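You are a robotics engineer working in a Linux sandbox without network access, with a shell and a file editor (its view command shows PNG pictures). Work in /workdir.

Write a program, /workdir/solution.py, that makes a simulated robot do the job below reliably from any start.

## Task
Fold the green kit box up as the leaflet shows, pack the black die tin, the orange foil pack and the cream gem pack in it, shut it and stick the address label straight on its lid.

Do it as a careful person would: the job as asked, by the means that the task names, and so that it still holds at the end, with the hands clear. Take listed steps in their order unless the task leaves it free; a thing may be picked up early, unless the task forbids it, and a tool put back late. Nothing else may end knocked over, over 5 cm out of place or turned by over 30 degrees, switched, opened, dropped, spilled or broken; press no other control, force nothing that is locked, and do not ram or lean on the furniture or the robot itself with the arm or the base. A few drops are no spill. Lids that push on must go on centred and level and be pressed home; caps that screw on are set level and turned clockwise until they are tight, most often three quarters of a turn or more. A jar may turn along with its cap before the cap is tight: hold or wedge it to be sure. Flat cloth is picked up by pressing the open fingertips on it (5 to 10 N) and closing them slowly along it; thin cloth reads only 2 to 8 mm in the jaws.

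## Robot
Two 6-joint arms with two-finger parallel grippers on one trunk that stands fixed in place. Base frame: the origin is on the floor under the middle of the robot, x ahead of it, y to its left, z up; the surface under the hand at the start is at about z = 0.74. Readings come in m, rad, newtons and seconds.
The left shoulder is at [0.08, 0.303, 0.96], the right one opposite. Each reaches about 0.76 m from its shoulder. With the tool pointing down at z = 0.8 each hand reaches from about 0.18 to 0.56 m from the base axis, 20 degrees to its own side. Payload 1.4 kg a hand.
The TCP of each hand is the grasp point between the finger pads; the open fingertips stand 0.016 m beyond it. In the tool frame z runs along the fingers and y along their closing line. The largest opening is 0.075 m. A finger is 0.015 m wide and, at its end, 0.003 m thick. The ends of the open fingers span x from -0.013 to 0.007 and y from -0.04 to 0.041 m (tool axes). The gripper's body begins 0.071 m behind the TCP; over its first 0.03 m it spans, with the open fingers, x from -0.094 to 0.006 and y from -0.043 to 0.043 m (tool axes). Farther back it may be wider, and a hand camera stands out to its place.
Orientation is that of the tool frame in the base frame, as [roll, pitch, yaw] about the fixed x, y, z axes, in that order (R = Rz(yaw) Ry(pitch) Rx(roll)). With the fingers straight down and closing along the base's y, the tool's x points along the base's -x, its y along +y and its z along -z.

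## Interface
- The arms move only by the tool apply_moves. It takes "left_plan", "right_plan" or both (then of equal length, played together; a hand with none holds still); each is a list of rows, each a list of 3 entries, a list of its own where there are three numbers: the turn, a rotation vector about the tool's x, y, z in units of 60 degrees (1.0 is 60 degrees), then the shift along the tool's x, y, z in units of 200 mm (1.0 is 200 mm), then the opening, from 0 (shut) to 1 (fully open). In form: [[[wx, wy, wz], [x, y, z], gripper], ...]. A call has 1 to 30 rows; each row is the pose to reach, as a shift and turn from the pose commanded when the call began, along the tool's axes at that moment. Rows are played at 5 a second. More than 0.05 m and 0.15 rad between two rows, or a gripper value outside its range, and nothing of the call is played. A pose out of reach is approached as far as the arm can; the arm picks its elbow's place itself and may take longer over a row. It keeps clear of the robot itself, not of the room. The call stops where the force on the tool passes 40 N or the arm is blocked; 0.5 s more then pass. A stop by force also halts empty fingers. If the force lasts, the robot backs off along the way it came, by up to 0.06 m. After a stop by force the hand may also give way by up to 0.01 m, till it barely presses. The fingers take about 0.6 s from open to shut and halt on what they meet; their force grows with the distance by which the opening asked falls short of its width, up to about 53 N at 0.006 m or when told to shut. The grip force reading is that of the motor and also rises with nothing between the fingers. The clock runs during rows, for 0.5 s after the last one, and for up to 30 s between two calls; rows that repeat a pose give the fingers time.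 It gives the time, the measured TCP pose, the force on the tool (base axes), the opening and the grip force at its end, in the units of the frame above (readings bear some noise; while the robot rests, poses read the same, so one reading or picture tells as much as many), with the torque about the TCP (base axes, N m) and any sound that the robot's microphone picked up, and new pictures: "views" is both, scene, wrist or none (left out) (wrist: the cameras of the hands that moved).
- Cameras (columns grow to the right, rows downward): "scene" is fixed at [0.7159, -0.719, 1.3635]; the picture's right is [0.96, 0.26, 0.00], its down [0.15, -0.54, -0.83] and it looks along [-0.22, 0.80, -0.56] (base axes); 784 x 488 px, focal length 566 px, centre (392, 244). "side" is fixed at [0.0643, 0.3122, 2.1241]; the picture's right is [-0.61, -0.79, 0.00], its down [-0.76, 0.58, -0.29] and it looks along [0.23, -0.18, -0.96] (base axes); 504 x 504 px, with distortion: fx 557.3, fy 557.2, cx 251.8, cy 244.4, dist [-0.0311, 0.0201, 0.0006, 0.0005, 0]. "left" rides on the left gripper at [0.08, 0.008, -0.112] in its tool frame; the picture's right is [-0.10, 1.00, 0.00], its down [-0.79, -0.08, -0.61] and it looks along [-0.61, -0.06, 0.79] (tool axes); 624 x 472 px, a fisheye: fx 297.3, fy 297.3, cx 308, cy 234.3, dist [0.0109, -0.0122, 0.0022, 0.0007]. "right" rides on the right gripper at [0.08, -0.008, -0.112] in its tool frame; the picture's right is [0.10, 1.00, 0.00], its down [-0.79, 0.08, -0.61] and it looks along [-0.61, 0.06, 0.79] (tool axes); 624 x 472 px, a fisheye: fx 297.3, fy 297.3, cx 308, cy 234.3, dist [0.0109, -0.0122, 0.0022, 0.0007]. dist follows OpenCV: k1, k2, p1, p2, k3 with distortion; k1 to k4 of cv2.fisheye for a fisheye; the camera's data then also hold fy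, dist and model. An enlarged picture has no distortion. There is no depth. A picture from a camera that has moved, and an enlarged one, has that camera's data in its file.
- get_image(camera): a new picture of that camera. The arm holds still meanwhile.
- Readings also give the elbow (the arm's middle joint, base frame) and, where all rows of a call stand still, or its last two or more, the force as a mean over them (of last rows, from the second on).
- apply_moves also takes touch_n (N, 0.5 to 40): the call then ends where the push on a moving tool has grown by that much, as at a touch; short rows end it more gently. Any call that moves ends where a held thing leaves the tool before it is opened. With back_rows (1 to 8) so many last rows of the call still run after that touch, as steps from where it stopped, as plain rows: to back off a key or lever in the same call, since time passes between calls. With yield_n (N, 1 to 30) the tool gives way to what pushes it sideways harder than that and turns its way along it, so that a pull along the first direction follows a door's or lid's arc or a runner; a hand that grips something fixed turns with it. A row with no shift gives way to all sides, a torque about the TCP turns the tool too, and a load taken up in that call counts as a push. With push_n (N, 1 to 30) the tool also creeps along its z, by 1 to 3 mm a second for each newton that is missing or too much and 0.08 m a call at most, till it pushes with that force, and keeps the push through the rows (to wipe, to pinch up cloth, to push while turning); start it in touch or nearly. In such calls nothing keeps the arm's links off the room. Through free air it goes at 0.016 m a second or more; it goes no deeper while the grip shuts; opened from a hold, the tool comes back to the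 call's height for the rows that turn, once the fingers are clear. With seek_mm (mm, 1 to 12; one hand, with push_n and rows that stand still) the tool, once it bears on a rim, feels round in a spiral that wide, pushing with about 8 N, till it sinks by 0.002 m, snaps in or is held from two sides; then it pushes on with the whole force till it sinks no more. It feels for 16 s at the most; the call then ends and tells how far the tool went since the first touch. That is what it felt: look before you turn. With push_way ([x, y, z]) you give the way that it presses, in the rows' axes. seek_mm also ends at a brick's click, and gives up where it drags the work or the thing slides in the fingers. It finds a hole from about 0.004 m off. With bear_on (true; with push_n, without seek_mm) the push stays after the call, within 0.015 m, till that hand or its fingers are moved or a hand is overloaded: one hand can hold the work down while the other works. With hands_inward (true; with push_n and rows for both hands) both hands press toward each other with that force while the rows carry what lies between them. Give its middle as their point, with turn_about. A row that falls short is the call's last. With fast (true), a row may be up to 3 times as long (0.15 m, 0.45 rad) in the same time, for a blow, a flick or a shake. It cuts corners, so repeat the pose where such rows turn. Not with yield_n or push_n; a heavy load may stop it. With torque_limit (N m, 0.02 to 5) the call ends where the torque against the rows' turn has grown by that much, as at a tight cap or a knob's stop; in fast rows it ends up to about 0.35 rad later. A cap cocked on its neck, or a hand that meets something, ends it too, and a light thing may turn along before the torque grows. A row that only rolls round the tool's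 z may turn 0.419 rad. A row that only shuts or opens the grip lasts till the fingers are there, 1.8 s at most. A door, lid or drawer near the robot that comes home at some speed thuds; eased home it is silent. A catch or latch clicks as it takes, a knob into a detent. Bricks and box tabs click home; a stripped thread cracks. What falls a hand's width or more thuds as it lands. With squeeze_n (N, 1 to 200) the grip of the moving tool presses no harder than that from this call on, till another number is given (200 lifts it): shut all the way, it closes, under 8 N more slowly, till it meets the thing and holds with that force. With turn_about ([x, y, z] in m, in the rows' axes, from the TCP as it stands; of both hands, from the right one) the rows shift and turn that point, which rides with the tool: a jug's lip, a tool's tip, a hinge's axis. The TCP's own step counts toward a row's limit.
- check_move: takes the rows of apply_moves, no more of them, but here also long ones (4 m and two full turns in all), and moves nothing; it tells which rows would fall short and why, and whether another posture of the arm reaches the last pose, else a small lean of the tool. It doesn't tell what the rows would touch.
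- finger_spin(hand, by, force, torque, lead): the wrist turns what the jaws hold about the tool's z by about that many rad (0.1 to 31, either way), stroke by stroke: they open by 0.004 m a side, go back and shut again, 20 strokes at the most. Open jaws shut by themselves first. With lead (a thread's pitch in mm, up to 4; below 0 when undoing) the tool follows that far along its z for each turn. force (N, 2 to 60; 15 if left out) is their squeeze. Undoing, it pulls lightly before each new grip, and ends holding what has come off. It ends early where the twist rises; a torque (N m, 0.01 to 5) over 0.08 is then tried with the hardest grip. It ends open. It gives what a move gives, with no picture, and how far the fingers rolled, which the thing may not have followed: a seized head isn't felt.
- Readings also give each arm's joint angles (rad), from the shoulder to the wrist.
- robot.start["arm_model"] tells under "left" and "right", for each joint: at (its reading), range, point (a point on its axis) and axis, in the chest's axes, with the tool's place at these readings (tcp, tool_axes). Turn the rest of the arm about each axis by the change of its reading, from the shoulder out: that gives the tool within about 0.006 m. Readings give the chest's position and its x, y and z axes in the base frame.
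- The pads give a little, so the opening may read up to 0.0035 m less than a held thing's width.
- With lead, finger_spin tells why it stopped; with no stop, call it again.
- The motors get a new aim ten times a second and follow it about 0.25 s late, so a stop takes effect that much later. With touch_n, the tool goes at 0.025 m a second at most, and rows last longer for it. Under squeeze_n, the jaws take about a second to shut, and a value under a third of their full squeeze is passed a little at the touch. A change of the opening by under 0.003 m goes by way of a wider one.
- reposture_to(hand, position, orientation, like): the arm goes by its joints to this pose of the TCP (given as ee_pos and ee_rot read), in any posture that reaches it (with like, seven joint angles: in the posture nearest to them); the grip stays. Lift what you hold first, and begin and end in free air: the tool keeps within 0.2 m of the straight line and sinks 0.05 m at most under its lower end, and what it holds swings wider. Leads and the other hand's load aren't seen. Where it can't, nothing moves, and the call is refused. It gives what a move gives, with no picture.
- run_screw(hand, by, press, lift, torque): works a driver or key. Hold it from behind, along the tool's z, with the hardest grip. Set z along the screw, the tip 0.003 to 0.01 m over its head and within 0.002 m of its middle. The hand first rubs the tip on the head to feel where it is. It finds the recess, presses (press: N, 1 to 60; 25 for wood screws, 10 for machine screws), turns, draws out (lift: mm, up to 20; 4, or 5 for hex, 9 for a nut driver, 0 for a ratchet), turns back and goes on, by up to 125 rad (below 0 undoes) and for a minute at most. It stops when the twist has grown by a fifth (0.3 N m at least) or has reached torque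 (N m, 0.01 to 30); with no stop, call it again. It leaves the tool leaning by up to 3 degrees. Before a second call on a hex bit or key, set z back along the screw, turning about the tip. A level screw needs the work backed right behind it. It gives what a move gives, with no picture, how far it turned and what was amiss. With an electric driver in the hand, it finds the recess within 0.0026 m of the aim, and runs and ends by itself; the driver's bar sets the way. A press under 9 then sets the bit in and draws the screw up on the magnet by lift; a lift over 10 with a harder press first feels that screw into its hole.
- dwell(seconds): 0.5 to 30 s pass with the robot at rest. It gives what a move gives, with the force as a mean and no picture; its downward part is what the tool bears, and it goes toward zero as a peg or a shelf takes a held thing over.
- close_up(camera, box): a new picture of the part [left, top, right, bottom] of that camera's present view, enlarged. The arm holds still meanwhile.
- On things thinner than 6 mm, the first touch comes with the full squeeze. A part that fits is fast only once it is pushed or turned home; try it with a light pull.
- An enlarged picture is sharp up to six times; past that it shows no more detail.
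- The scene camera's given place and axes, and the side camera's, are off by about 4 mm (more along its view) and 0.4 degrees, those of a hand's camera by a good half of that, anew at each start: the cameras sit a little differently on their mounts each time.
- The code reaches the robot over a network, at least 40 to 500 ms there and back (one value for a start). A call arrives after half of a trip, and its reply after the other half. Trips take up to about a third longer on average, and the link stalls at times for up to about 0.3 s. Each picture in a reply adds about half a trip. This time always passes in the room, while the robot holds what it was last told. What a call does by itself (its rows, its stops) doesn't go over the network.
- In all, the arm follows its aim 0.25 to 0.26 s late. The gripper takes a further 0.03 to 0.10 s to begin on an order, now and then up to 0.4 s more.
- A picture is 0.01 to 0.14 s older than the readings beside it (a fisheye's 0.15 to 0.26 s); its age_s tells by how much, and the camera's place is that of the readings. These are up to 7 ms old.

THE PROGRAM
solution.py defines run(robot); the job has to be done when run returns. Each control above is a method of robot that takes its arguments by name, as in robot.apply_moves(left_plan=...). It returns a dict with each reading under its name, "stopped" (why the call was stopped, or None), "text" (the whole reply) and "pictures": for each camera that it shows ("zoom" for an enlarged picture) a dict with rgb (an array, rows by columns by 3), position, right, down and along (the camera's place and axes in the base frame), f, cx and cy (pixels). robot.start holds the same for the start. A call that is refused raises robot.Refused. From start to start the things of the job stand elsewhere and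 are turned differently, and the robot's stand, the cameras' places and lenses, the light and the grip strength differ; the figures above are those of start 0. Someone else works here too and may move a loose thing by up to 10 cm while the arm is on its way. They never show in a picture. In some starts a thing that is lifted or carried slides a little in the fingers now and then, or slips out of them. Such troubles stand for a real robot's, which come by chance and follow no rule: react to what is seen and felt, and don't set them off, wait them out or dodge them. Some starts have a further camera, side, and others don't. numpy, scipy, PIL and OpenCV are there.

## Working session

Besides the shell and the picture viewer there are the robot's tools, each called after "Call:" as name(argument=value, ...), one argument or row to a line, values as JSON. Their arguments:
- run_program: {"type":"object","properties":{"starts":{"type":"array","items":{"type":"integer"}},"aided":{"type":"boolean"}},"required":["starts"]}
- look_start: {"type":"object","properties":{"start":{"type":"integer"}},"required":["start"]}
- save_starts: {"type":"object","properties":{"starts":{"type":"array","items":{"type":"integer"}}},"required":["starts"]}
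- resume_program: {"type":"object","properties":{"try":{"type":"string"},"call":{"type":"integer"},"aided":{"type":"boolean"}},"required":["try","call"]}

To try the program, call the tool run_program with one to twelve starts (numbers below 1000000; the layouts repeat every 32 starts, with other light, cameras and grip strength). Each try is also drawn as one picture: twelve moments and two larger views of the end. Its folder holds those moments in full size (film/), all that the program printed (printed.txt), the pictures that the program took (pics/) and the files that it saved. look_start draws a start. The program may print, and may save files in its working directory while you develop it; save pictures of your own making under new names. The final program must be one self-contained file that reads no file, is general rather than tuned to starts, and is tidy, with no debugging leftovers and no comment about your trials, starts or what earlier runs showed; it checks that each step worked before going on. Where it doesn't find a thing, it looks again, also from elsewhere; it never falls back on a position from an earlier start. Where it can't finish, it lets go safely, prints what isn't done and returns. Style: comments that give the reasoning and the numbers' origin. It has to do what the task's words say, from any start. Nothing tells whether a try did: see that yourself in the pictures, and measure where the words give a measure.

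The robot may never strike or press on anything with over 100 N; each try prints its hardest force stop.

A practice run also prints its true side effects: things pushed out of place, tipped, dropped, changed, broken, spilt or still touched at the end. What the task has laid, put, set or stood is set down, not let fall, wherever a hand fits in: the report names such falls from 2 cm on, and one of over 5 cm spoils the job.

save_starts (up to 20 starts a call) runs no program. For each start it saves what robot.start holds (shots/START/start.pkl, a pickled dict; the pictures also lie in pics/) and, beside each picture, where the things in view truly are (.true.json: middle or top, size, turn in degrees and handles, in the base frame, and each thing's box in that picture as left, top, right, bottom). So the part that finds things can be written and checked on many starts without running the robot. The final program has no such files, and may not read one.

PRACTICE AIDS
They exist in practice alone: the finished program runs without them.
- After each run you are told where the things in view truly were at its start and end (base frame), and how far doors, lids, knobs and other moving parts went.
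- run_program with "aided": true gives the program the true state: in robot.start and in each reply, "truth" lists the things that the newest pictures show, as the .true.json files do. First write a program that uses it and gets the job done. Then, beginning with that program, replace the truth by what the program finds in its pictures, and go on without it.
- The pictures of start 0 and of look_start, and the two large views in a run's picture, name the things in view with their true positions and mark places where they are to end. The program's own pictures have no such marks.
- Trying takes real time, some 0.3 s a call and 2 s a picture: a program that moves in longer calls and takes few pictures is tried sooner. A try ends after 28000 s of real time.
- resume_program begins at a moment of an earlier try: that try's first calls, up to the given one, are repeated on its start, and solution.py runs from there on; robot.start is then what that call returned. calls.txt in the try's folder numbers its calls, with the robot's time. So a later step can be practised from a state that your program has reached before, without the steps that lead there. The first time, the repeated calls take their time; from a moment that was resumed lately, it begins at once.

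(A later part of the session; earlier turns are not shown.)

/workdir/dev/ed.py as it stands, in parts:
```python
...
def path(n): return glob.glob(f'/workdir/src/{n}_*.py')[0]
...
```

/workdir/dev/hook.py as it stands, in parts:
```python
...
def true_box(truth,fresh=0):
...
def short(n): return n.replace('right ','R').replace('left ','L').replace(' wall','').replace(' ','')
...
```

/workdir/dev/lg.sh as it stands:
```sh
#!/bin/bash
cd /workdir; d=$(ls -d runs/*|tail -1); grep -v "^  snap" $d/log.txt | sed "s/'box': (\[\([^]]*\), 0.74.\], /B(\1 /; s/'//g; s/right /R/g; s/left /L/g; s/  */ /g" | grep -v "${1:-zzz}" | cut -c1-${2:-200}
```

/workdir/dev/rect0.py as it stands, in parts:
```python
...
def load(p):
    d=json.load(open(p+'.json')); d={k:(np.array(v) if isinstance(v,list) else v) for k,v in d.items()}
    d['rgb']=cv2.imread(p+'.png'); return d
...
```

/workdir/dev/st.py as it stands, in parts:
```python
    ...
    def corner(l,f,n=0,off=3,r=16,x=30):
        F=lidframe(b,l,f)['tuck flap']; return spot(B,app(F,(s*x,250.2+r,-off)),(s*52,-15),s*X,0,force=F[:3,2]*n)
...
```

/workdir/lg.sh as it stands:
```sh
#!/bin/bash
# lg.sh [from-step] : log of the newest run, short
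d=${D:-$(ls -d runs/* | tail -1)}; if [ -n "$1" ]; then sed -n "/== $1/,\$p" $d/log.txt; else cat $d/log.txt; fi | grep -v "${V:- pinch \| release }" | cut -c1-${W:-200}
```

```bash
cd /workdir; python3 - <<'EOF'
import sys; sys.path[:0]=['/workdir','/workdir/dev']
from hook import *
for d,n0 in(('099_start38',440),('099_start12',400),('098_start11',380)):
  with open(f'runs/{d}/rec.pkl','rb') as f:
    while True:
        try: r=pickle.load(f)
        except EOFError: break
        if r['tag']=='track' and r['n']>n0:
            B,A=true_box(r['truth'],r['n']-2); print(d,r['n'],'before',{short(k):round(r['angles'][k]) for k in('flap','lid','back wall')},'true',{short(k):round(A[k]) for k in('flap','lid','back wall','left wing','right wing') if k in A})
EOF
sed -n '/== prepare_lid/,/== shut/p' runs/099_start12/log.txt | cut -c1-170 | head -50
```

```text
099_start38 444 before {'flap': -1, 'lid': -1, 'back': 85} true {'Lwing': 1, 'Rwing': 0}
099_start38 451 before {'flap': 67, 'lid': 1, 'back': 85} true {'back': 84, 'Lwing': 1}
099_start38 464 before {'flap': 68, 'lid': 0, 'back': 85} true {'Lwing': 87, 'Rwing': 0}
099_start38 471 before {'flap': 67, 'lid': -1, 'back': 85} true {'back': 84, 'Lwing': 87, 'Rwing': 0}
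099_start38 484 before {'flap': 68, 'lid': -2, 'back': 85} true {'Lwing': 87, 'Rwing': 91}
099_start38 497 before {'flap': 67, 'lid': -2, 'back': 85} true {'back': 84, 'Lwing': 69}
099_start38 506 before {'flap': 76, 'lid': -17, 'back': 84} true {'flap': 53, 'lid': 14, 'back': 84, 'Rwing': 90}
099_start38 513 before {'flap': 53, 'lid': 14, 'back': 84} true {'lid': 14, 'back': 84, 'Rwing': 90}
099_start38 516 before {'flap': 53, 'lid': 14, 'back': 84} true {'lid': 14, 'back': 84, 'Rwing': 90}
099_start38 523 before {'flap': 53, 'lid': 14, 'back': 84} true {'Lwing': 87, 'Rwing': 90}
099_start38 540 before {'flap': 54, 'lid': 14, 'back': 85} true {'flap': 60, 'back': 84, 'Lwing': 85, 'Rwing': 90}
099_start38 547 before {'flap': 60, 'lid': 22, 'back': 84} true {'flap': 67, 'lid': 21, 'back': 84, 'Rwing': 90}
099_start38 550 before {'flap': 67, 'lid': 22, 'back': 84} true {'flap': 67, 'lid': 21, 'back': 84, 'Rwing': 90}
099_start38 557 before {'flap': 67, 'lid': 21, 'back': 84} true {'Lwing': 85, 'Rwing': 90}
099_start38 574 before {'flap': 68, 'lid': 21, 'back': 85} true {'flap': 66, 'lid': 25, 'back': 85, 'Rwing': 90}
099_start12 410 before {'flap': 67, 'lid': 0, 'back': 85} true {'Lwing': 88, 'Rwing': 0}
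099_start12 417 before {'flap': 67, 'lid': -1, 'back': 85} true {'back': 84, 'Lwing': 88, 'Rwing': 0}
099_start12 430 before {'flap': 68, 'lid': -3, 'back': 86} true {'Lwing': 88, 'Rwing': 94}
099_start12 443 before {'flap': 67, 'lid': -2, 'back': 85} true {'back': 84, 'Lwing': 76}
099_start12 452 before {'flap': 76, 'lid': 2, 'back': 84} true {'lid': 9, 'back': 84, 'Rwing': 94}
099_start12 459 before {'flap': 53, 'lid': 9, 'back': 84} true {'lid': 10, 'back': 84, 'Rwing': 94}
099_start12 462 before {'flap': 56, 'lid': 10, 'back': 84} true {'lid': 10, 'back': 84, 'Rwing': 94}
099_start12 469 before {'flap': 56, 'lid': 10, 'back': 84} true {'Lwing': 88, 'Rwing': 94}
099_start12 482 before {'flap': 57, 'lid': 10, 'back': 85} true {'flap': 62, 'lid': 30, 'back': 83, 'Lwing': 82, 'Rwing': 94}
099_start12 491 before {'flap': 105, 'lid': 28, 'back': 84} true {'flap': 60, 'lid': 14, 'back': 85, 'Rwing': 94}
099_start12 498 before {'flap': 124, 'lid': 15, 'back': 84} true {'lid': 14, 'back': 85, 'Rwing': 94}
099_start12 501 before {'flap': 122, 'lid': 14, 'back': 85} true {'lid': 14, 'back': 85, 'Rwing': 94}
099_start12 508 before {'flap': 122, 'lid': 14, 'back': 85} true {'Lwing': 84, 'Rwing': 94}
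099_start12 521 before {'flap': 122, 'lid': 17, 'back': 83} true {'flap': 98, 'lid': 74, 'back': 85, 'Lwing': 89}
099_start12 530 before {'flap': 104, 'lid': 73, 'back': 84} true {'Lwing': 89, 'Rwing': 93}
098_start11 383 before {'flap': 0, 'lid': -2, 'back': 85} true {'flap': 0, 'lid': -1, 'back': 84, 'Rwing': 0}
098_start11 406 before {'flap': 0, 'lid': -2, 'back': 85} true {'flap': 0, 'lid': -2, 'back': 84, 'Rwing': 0}
098_start11 411 before {'flap': 0, 'lid': -2, 'back': 85} true {'Lwing': 1, 'Rwing': 0}
098_start11 425 before {'flap': 0, 'lid': -2, 'back': 85} true {'Lwing': 1, 'Rwing': 0}
098_start11 432 before {'flap': 55, 'lid': 1, 'back': 85} true {'back': 84, 'Lwing': 1}
098_start11 445 before {'flap': 55, 'lid': 0, 'back': 85} true {'Lwing': 88, 'Rwing': 0}
098_start11 452 before {'flap': 55, 'lid': -1, 'back': 85} true {'back': 84, 'Lwing': 88, 'Rwing': 0}
098_start11 465 before {'flap': 55, 'lid': -2, 'back': 85} true {'Lwing': 88, 'Rwing': 90}
098_start11 478 before {'flap': 55, 'lid': -2, 'back': 85} true {'flap': 98, 'lid': 73, 'back': 84, 'Lwing': 89, 'Rwing': 90}
098_start11 487 before {'flap': 105, 'lid': 72, 'back': 86} true {'Lwing': 89, 'Rwing': 90}
098_start11 522 before {'flap': 79, 'lid': 97, 'back': 85} true {'Lwing': 89, 'Rwing': 90}
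== prepare_lid call 430 t 776
  . 431 tuck_lid R (30,86,215) e(1.9,-0.2,0.9) r1 F(0,-0,2) w0.0
  . 432 tuck_lid R (30,-44,137) e(6.5,1.5,-3.3) r1 F(-1,2,1) w0.0
  . 433 tuck_lid L (-93,16,92) e(-2.9,0.8,-0.7) r0 F(-0,-1,2) w73.5
  . 434 tuck_lid L (-93,16,70) e(3.1,3.1,6.5) r2 F(-0,-1,5) w73.9
  . 435 tuck_lid L (-93,16,72) e(-3.9,6.8,-8) r4 F(-1,-2,15) w74.5
  . 436 tuck_lid R (-35,-73,154) e(4.2,-0.5,-1.2) r0 F(-1,1,1) w0.0
  . 437 tuck_lid R (-35,-42,109) e(5.8,11,-0.3) r3 F(2,-4,1) w0.0
  . 438 tuck_lid R (-35,-51,78) e(7.2,15,3) r4 F(2,-0,4) w0.0 L (-93,16,72) e(3.7,13,-7.8) r3 F(-2,-1,9) w73.9
  . 439 tuck_lid R (200,-80,140) e(-0.6,-0.2,0.1) r1 F(1,-4,-1) w0.0
 look 443 0.31 436 (420,-22,-106) err (-0.7,12,8.4) back 80/84 lid 2/? flap 76/? Rwalltop 93/89 Lbackear 82/90 Lwing 88/76
  . 444 tuck_lid L (-93,16,72) e(1.1,3.5,-13) r1 F(-2,-2,7) w73.7
  . 445 tuck_lid L (-93,16,72) e(7.2,5.9,-13) r3 F(-5,-4,8) w73.7
  . 447 tuck_lid L (-93,16,142) e(-2,-2.9,-4.6) r1 F(-2,-7,-2) w73.5
 look 452 0.57 794 (481,-37,-147) err (-1.3,8.0,0.9) lid 9/9 flap 53/? Rbackear 93/90 Rwalltop 94/89
  . 453 pinch R (45,-62,47) e(1.4,-0.3,1.7) r0 F(5,0,2) w30.0
  . 454 pinch R (45,-62,47) e(0.1,-0,2.2) r0 F(4,1,2) w2.7
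  . 455 hold_front R (45,-62,47) e(1.5,-0.3,-0.4) r1 F(8,1,17) w2.7
 look 459 0.64 866 (481,-36,-147) err (-1.3,8.1,2.4) front 88/91 flap 56/? Rfrontear 93/90 Rbackear 93/90 Rwalltop 95/89
 look 462 0.66 905 (481,-35,-147) err (-1.2,7.8,2.4) Rfrontear 93/90 Rwalltop 96/89
  . 463 slide_box R (125,-85,47) e(-3.5,-0.3,2.5) r1 F(2,-2,2) w2.7
  . 464 release R (80,-63,79) e(1.5,1.5,-0.6) r0 F(-2,3,-2) w21.7
 look 469 0.64 1128 (395,17,-90) err (-0.4,5.0,-3.2) Rfrontear 93/90 Rwalltop 95/89 Lfrontear 85/90
  . 470 tuck_lid R (30,64,217) e(0.7,-1.3,0.6) r0 F(0,0,1) w0.0
  . 471 tuck_lid R (30,-44,140) e(4.8,-1.1,-4.4) r1 F(-2,3,-1) w0.0
  . 472 tuck_lid L (-93,16,92) e(4.6,-0.2,2.2) r1 F(-1,-0,4) w74.3
  . 473 tuck_lid L (-93,16,70) e(11,3.9,12) r4 F(-0,-0,9) w74.7
  . 474 tuck_lid L (-93,16,72) e(5.6,3.3,2.3) r4 F(-2,-4,23) w75.0
  . 475 tuck_lid R (-35,-72,163) e(1.1,-1.5,0.4) r0 F(4,-2,1) w0.0
  . 476 tuck_lid R (-35,-42,109) e(5.8,9.8,0.6) r3 F(2,-4,2) w0.0
  . 477 tuck_lid R (-35,-51,78) e(2.8,15,4.7) r4 F(-0,1,2) w0.0 L (-93,16,72) e(29,-1.1,6.1) r10 F(-5,-6,24) w74.9
  . 478 tuck_lid R (200,-80,140) e(-1.1,-1.7,-0) r1 F(2,-5,-1) w0.0
 look 482 0.49 697 (424,-57,-97) err (-0.7,2.6,-5.4) lid 28/30 flap 105/62 Router 93/? Rwalltop 95/89 Lfrontear 85/90 Lbackear 80/90 Lwing 82/82
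  . 483 tuck_lid L (-93,16,72) e(43,10,4.4) r13 F(-8,-4,23) w74.3
  . 484 tuck_lid L (-93,16,72) e(56,9.9,3.8) r18 F(-15,-5,29) w73.7
  . 486 tuck_lid L (-93,16,142) e(1.4,-2.5,2.3) r3 F(-4,-6,-1) w74.1
 look 491 0.56 905 (477,-178,-99) err (-1.0,6.2,-5.2) lid 15/14 flap 124/60 Rfrontear 93/90 Rbackear 93/90 Router 90/90 Rwalltop 95/85 Rinner 91/94
  . 492 pinch R (45,-61,47) e(-0.9,1.4,0.9) r0 F(1,-0,2) w29.8
  . 493 pinch R (45,-61,47) e(-1,0.1,0) r0 F(-0,-2,1) w2.7
  . 494 hold_front R (45,-62,48) e(-0.1,-0.8,-1.4) r0 F(1,4,9) w2.7
 look 498 0.51 679 (477,-176,-98) err (-0.5,6.7,-6.8) front 90/91 Rfrontear 93/90 Rbackear 93/90 Rwalltop 95/85 Rinner 91/94
 look 501 0.51 675 (477,-175,-98) err (-0.5,6.5,-7.1) Rfrontear 93/90 Rbackear 93/90 Rwalltop 95/85 Rinner 91/94
  . 502 slide_box R (-120,-167,46) e(-0.8,0,2.4) r1 F(3,-2,2) w2.7
  . 503 release R (79,-61,78) e(0.5,1.2,-1) r0 F(-2,2,-2) w21.7
 look 508 0.52 910 (395,13,-91) err (-1.5,5.5,-1.8) lid 17/? Rfrontear 94/90 Rwalltop 95/85 Rinner 91/94 Rwing 97/94 Lfrontear 82/90 Linner 94/86
  . 509 tuck_lid R (30,41,213) e(1.3,0.3,1.2) r0 F(0,-0,2) w0.0
  . 510 tuck_lid R (30,-44,136) e(-0.3,3.7,1.4) r1 F(0,2,2) w0.0
  . 511 tuck_lid L (-93,16,92) e(-2.6,-0.9,1.6) r1 F(-0,0,2) w74.3
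  . 512 tuck_lid L (-93,16,70) e(-1.1,-1.3,2.9) r0 F(-3,-3,5) w74.1
  . 513 tuck_lid L (-93,16,72) e(-4.6,-2.1,-3.1) r1 F(0,1,23) w73.0
```

```bash
cd /workdir
grep -h '^target\|^cal' runs/099_start{18,32,8}/log.txt; D=runs/099_start18 V=zzz ./lg.sh place_blank | head -12 | cut -c1-150; echo; D=runs/099_start32 V=zzz ./lg.sh turn_in_ears | cut -c1-170;  echo; D=runs/099_start8 V=zzz ./lg.sh turn_in_ears | cut -c1-150 | head -48
```

```text
cal True 6.8 s (-1.0,12,-4.9)
target [380.  15.   0.] edge 176 wall 640.0 label (366,-336) -62
cal True 6.3 s (-1.5,-17,-5.8)
target [385.  90.   0.] edge 232 wall 732.0 label (486,-316) -86
cal True 6.5 s (0.6,-4.0,1.3)
target [390. -80.   0.] edge 192 wall 548.0 label (446,-476) -90
== place_blank call 77 t 93
  ! 78 ['stopped in row 6 (right hand): the force on the tool passed its limit at 44 N (the readings are from after the stop); the commanded pose is n
  STOP prise 1253 Blocked('stopped in row 6 (right hand): the force on the tool passed its limit at 44 N (the readings are from after the stop); the c
  . 78 prise R (170,-0,17) e(0.6,-0.3,31) r1 F(-2,-0,4) w74.0
  . 79 release R (210,-0.7,87) e(-0.1,2.4,-1.1) r0 F(-0,-1,-3) w74.4
 look 86 0.94 675 (382,17,-90) err (-0.5,3.0,-12) front 1/0 back -0/0 lid 0/? flap -1/? Rfrontear -1/0 Rbackear -0/? Router -1/0 Rwalltop 1/0 Rinner 1
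  ! 87 ['stopped in row 6 (right hand): the force on the tool passed its limit at 40 N (the readings are from after the stop); the commanded pose is n
  STOP prise 1253 Blocked('stopped in row 6 (right hand): the force on the tool passed its limit at 40 N (the readings are from after the stop); the c
  . 87 prise R (170,-0,17) e(0.8,0.7,35) r0 F(-1,3,2) w74.4
  . 88 release R (210,0.6,90) e(-0.5,0.9,0.9) r0 F(0,-1,-2) w74.4
 look 95 0.94 671 (382,17,-90) err (-0.5,3.3,-12) front 1/0 back -0/0 lid 0/? flap -1/? Rfrontear -0/0 Rbackear -0/? Router -1/0 Rwalltop 1/0 Rinner 0
  ! 96 ['stopped in row 6 (right hand): the force on the tool passed its limit at 48 N (the readings are from after the stop); the commanded pose is n

== turn_in_ears call 236 t 432
  . 237 hold_down L (-30,-20,16) e(-1.5,-0.6,0.7) r0 F(-0,-1,2) w0.0
  . 238 hold_down L (-30,-20,2) e(-2.1,-2.4,-2) r1 F(-3,1,25) w0.0
  . 239 pinch R (96,94,30) e(-0.4,-0.5,2.3) r0 F(-2,1,1) w38.1
  ! 240 ['stopped in row 1 (left hand): the force on the tool passed its limit at 40 N (the readings are from after the stop); the commanded pose is now the measured one'
  STOP pinch 945 Blocked('stopped in row 1 (left hand): the force on the tool passed its limit at 40 N (the readings are from after the stop); the commanded pose is no
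  . 240 pinch R (96,94,30) e(-2.9,-0.8,1.5) r1 F(0,-1,2) w2.2
FAILED Blocked('stopped in row 1 (left hand): the force on the tool passed its limit at 40 N (the readings are from after the stop); the commanded pose is now the measure
== failed call 240 t 442

== turn_in_ears call 201 t 395
  . 202 hold_down L (-30,-20,16) e(-1,0.2,1.3) r0 F(1,0,2) w0.0
  . 203 hold_down L (-30,-20,2) e(-4,-3.4,-1.7) r1 F(-2,-1,26) w0.0
  . 204 pinch R (96,94,29) e(1.3,0.6,2.9) r0 F(0,-4,2) w38.5
  . 205 pinch R (96,94,29) e(-1.2,0.5,2.4) r1 F(-1,0,3) w2.1
  . 206 turn_back_wall R (95,65,44) e(3,1.2,-2.3) r3 F(1,9,3) w2.2
 look 211 0.80 784 (385,-81,-94) err (0.1,-4.0,1.8) back 24/24 Lbackear 87/?
  . 212 pinch L (-96,87,42) e(1.4,-0.3,1.2) r0 F(-4,-7,0) w38.5
  . 213 pinch L (-96,87,42) e(-1,-0.5,0.7) r0 F(1,0,2) w2.1
  . 214 release R (93,43,90) e(-2.3,1.9,0.4) r1 F(-1,4,-1) w22.1
  . 215 hold_down R (142,-15,16) e(0.4,-1.2,1.6) r0 F(-1,-1,2) w0.0
  . 216 hold_down R (142,-15,2) e(3.1,-7.1,-2) r1 F(2,-2,28) w0.0
  . 217 turn_back_wall L (-95,50,48) e(0.7,-2.2,-1.4) r1 F(-1,-1,12) w2.1
 look 221 0.79 527 (382,-82,-94) err (0.2,-2.9,0.9) back 69/70
  . 222 release L (-96,3.3,81) e(0.6,1.9,-0.1) r0 F(2,3,-2) w22.1
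 look 227 0.79 815 (383,-83,-94) err (0.2,-2.4,1.6) back 24/25 Lbackear 91/?
  . 228 pinch L (-95,87,42) e(0.8,-1.5,1.8) r0 F(-4,-6,1) w38.0
  . 229 pinch L (-95,87,42) e(-1.7,-0.4,1.4) r1 F(-4,-7,1) w2.1
  . 230 turn_back_wall L (-95,50,48) e(-0.1,-1.4,-1) r0 F(-0,0,8) w2.1
 look 234 0.79 533 (382,-82,-94) err (0.2,-3.3,1.1) back 70/71
  . 235 release L (-94,0.6,81) e(1.8,0.3,-0.6) r0 F(3,3,-3) w22.1
 look 240 0.81 841 (383,-82,-94) err (0.2,-3.0,1.8) back 27/27 Lbackear 92/?
  . 241 pinch L (-95,85,43) e(0.6,-0.6,1.6) r0 F(-3,-6,0) w38.1
  . 242 pinch L (-95,85,43) e(-1.9,-0.3,0.3) r1 F(-4,-6,1) w2.1
  . 243 turn_back_wall L (-95,46,47) e(0.2,-1.3,-2.1) r0 F(2,2,6) w2.1
 look 247 0.77 536 (382,-82,-94) err (0.2,-2.8,1.2) back 76/76
  . 248 release L (-95,-3.1,80) e(1.1,0.8,1.3) r0 F(2,3,-2) w22.1
 look 253 0.79 821 (383,-82,-94) err (0.2,-2.1,1.1) back 30/30 Lbackear 92/?
  . 254 pinch L (-95,82,45) e(-0.7,-0.1,1.3) r0 F(0,-1,1) w38.2
  . 255 pinch L (-95,82,45) e(-2.4,-0.3,-0.4) r0 F(-3,-4,-1) w2.1
  . 256 turn_back_wall L (-95,44,46) e(-0.2,-0.3,-2.6) r1 F(0,3,7) w2.1
 look 260 0.78 546 (383,-82,-94) err (0.2,-2.1,0.7) back 77/77
  . 261 release L (-95,-5.1,80) e(-0.6,1.4,-1) r0 F(3,3,-2) w22.1
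 look 266 0.79 819 (383,-82,-94) err (0.2,-2.3,1.3) back 31/32 Lbackear 91/?
  . 267 pinch L (-95,81,45) e(2.7,-1.9,3.1) r0 F(0,-1,3) w38.0
  . 268 pinch L (-95,81,45) e(-0.6,-3.4,1.9) r1 F(0,2,3) w2.1
  . 269 turn_back_wall L (-95,43,45) e(-0.6,-2.8,-3) r1 F(-1,-3,10) w2.1
 look 273 0.76 540 (383,-82,-94) err (0.2,-2.6,1.2) back 79/79
  . 274 release L (-95,-7.1,79) e(1.6,-0.8,-2.1) r0 F(3,2,-3) w22.1
 look 279 0.79 824 (384,-82,-94) err (0.1,-2.3,1.7) back 32/33 Lbackear 92/?
FAILED Unfinished('the back wall does not come upright') ['lock_right:1545', 'raise_back_wall:1436']
== failed call 279 t 515
```

View /workdir/runs/099_start18/film.png

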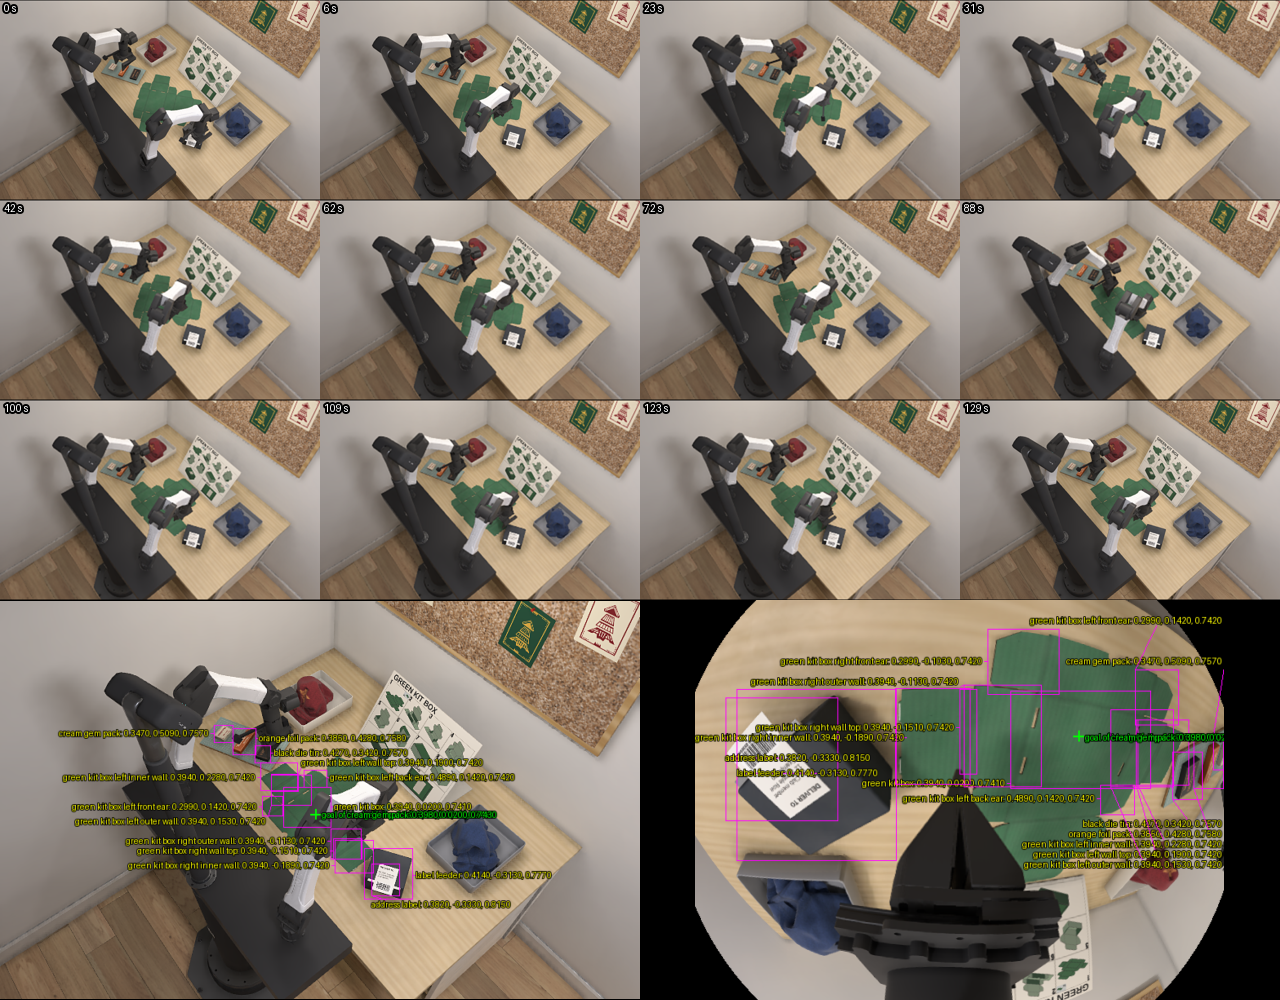

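```bash
cd /workdir; ls; wc -l src/*.py
```

```text
__pycache__
bak
ck
dev
lg.sh
mk.sh
pics
prog.py
runs
shots
sm.sh
solution.py
src
start0
   109 src/1_geo.py
   325 src/2_arm.py
   404 src/3_see.py
   368 src/4_job.py
   364 src/5_fold.py
   196 src/6_pack.py
   129 src/7_shut.py
   151 src/8_label.py
    36 src/9_run.py
  2082 total
```

```bash
cd /workdir; cat src/7_shut.py
```

```text
class Shutting(Packing):
    """Folding the lid's flap and wings and tucking them in."""

    def prepare_lid(self):
        """The flap's spring is to hold the lid shut, so it is folded only to about 62 degrees.

        Under 55 a finger that pushes it would slide off, with the lid giving way instead.
        """
        self.fold_till('flap', 58.5, self.fold_flap, 110)
        for side in (-1, 1):
            self.fold_till(sided(side, 'wing'), 85, lambda to: self.fold_wing(side, to), 154)

    def shut_lid(self):
        """A lid whose flap is not inside springs open by 40 degrees."""
        self.until(lambda: self.angles['lid'] + self.angles['back wall'] > 176, self.tuck_lid, 'the lid is not shut')

    def lid_panel(self, name, back, lid, angle=0):
        return self.panel(name, {'back wall': back, 'lid': lid, **({} if name == 'lid' else {name: angle})})

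    def fold_flap(self, to):
        """The left hand holds the lid while the right one bends the flap at its top."""
        arm, holder = self.right, self.left

        def held(back, lid, force=0):
            return self.at(carry(self.lid_panel('lid', back, lid), (-68, 188.5, 1.5)), (-70, 90 - back - lid), -X,
                           force=-Z * force)

        def at(angle, clear=3, push=1):
            flap = self.lid_panel('flap', 89, 0, angle)
            return self.at(carry(flap, (15, 298.2, -clear)), (50, -np.interp(angle, (0, 60), (8, 25))), X,
                           force=flap[:3, 2] * push * resistance(angle, 164, 48))

        right, near = self.box.place[:3, 0], -self.box.place[:3, 1]
        self.pinch(holder, held(self.angles['back wall'], self.angles['lid']), 44, 140, 95)
        self.go({holder: [held(89, 0, 6)]})
        self.go({arm: [self.over(arm.goal, 130), at(0, 20).shifted(right * 120 + near * 60),
                       at(0, 20).shifted(right * 100), at(0, 20)]})
        for part in np.array_split(np.linspace(0, to, 10), 2):
            self.go({arm: [at(angle) for angle in part]})
        self.rig.wait(6)
        self.go({arm: [at(angle, push=0) for angle in np.linspace(to - 15, 55, 4)] + [at(55, 25, 0)]})
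        self.go({arm: [arm.goal.shifted(right * 130), self.aside(arm)]})
        self.release(holder, 30, 100)
        self.rest({'flap': 62})

    def fold_wing(self, side, to):
        """Push a wing round, low on the lid, which gives a little; the other hand holds the box."""
        arm, name = self.arm(side), sided(side, 'wing')
        self.hold_front(self.arm(-side), 12, 38, 47, 50)
        back, lid = self.angles['back wall'], self.angles['lid']

        def at(angle, radius=48, clear=3, push=1, give=1):
            stages = (0, 15, 60, 90, 120, 170)
            wing = self.lid_panel(name, back + give * (np.interp(angle, stages, (back, 90, 90, 88, 84, 84)) - back),
                                  lid + give * np.interp(angle, stages, (0, 4, 3, 0, -2, -4)), angle)
            return self.at(carry(wing, (side * (86.8 + radius), 192.5, -clear)),
                           (side * 55, -np.interp(angle, (20, 90), (10, 45))), side * X,
                           force=wing[:3, 2] * push * resistance(angle, 107, 48))

        self.go({arm: [self.over(arm.goal, 130), self.at((side * 185, -10, 135), (side * 40, 0), side * X),
                       at(0, 95, 18), at(0, 50, 18)]})
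        for part in np.array_split(np.linspace(0, to, 14), 4):
            self.go({arm: [at(angle) for angle in part]})
        self.rig.wait(3)
        self.go({arm: [at(angle, push=0, give=0.3) for angle in np.linspace(to - 20, 75, 5)]
                 + [at(75, clear=50, push=0, give=0)]})
        self.release(self.arm(-side))
        self.rest({name: 92})

    def tuck_lid(self, to=110):
        """Lower the lid, and push its flap in behind the front wall on the way.

        The box slides at 3 N, so the left hand's outer fingertip presses on the side wall. Its
        inner one keeps the lid from springing up, and at last rolls it down.
        """
        arm, holder, back, gap = self.right, self.left, 84.4, 74

        def top(lid, force=26, z=0):
            slope = 180 - back - lid
            rise = 57.7 * sin(slope) / cos(slope) + 1.5 / cos(slope) - 1.9  # of the lid, 58 mm from its crease
            return self.at((along, 16, 72 + z), (-np.degrees(np.arcsin(rise / gap)), -8), NEAR, gap,
                           fingertip(NEAR, -X, gap, 2), -Z * force)

        def on_flap(lid, angle, force=0, clear=3, radius=16, x=30):
            flap = self.lid_panel('flap', back, lid, angle)
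            return self.at(carry(flap, (x, 250.2 + radius, -clear)), (52, -15), X, force=flap[:3, 2] * force)

        def face(lid, angle, force=0, clear=3):
            return on_flap(lid, angle, force, clear, 43, -35)

        rest, along = np.clip(self.angles['flap'], 35, 70), -93
        start = min(self.angles['lid'] + self.angles['back wall'] - back - 3, 55)
        self.go({arm: self.travel(arm, on_flap(start, rest, 0, 20), 240)})
        self.go({arm: [on_flap(start, rest)] + [on_flap(lid, rest, 2.5) for lid in np.linspace(start, 59, 7)[1:]]})
        self.go({holder: self.travel(holder, top(57, 0, 20), 150)})
        for _ in range(3):  # the wall's top is 7 mm wide, and a push in free air would swing the tip off it
            self.go({holder: [top(57, 0, 3), top(57, 0, -2)]}, step=6, rest=1)
            self.go({holder: [top(57, 10), top(57, 18), top(57)]})
            off = self.miss(holder)
            if off[2] > -8:
                break
            self.go({holder: [top(57, 0, 20)]})
            along += 3 if off[0] < -6 else -3
        else:
            raise Blocked('the left hand finds no hold on the side wall')
        self.go({arm: [on_flap(55, rest, 0, 26), face(55, rest, 0, 26)]})
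        force = 5.2
        self.go({arm: [face(55, angle, force * (angle - rest) / (to - rest)) for angle in np.linspace(rest, to, 7)]},
                step=15, rest=1)
        for _ in range(2):  # the flap clears the front wall from 98 degrees on
            lag = self.miss(holder)[1] - self.miss(arm)[1]
            if lag > 4:
                force += min(lag, 7) / 3.5
                self.go({arm: [face(56, to, force)]}, rest=1)
        self.go({arm: [face(62, to, force), face(67, to, force), face(71, to - 3, force - 0.5)],
                 holder: [top(64), top(70), top(75)]})
        self.go({arm: [face(70, 100, 0, 20), face(66, 100, 0, 30).shifted(Z * 20), self.aside(arm, 200, -80, 140)]})
        self.look({'lid': 70, 'flap': 97})
        if self.angles['flap'] < 72:  # it lies on the wall; pressing on would spoil both creases
            self.go({holder: [top(60, 10), top(57, 0, 5), top(57, 0, 70)]})
            raise Blocked('the flap has missed the box')
        for part in ((80, 88), (94, 98)):
            self.go({holder: [top(lid) for lid in part]})
        self.rig.wait(5)
        self.go({holder: [top(96, 0, 5), top(96, 0, 70)]})
        self.angles['back wall'] = back
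        self.rest({'lid': 96, 'flap': 84})
```

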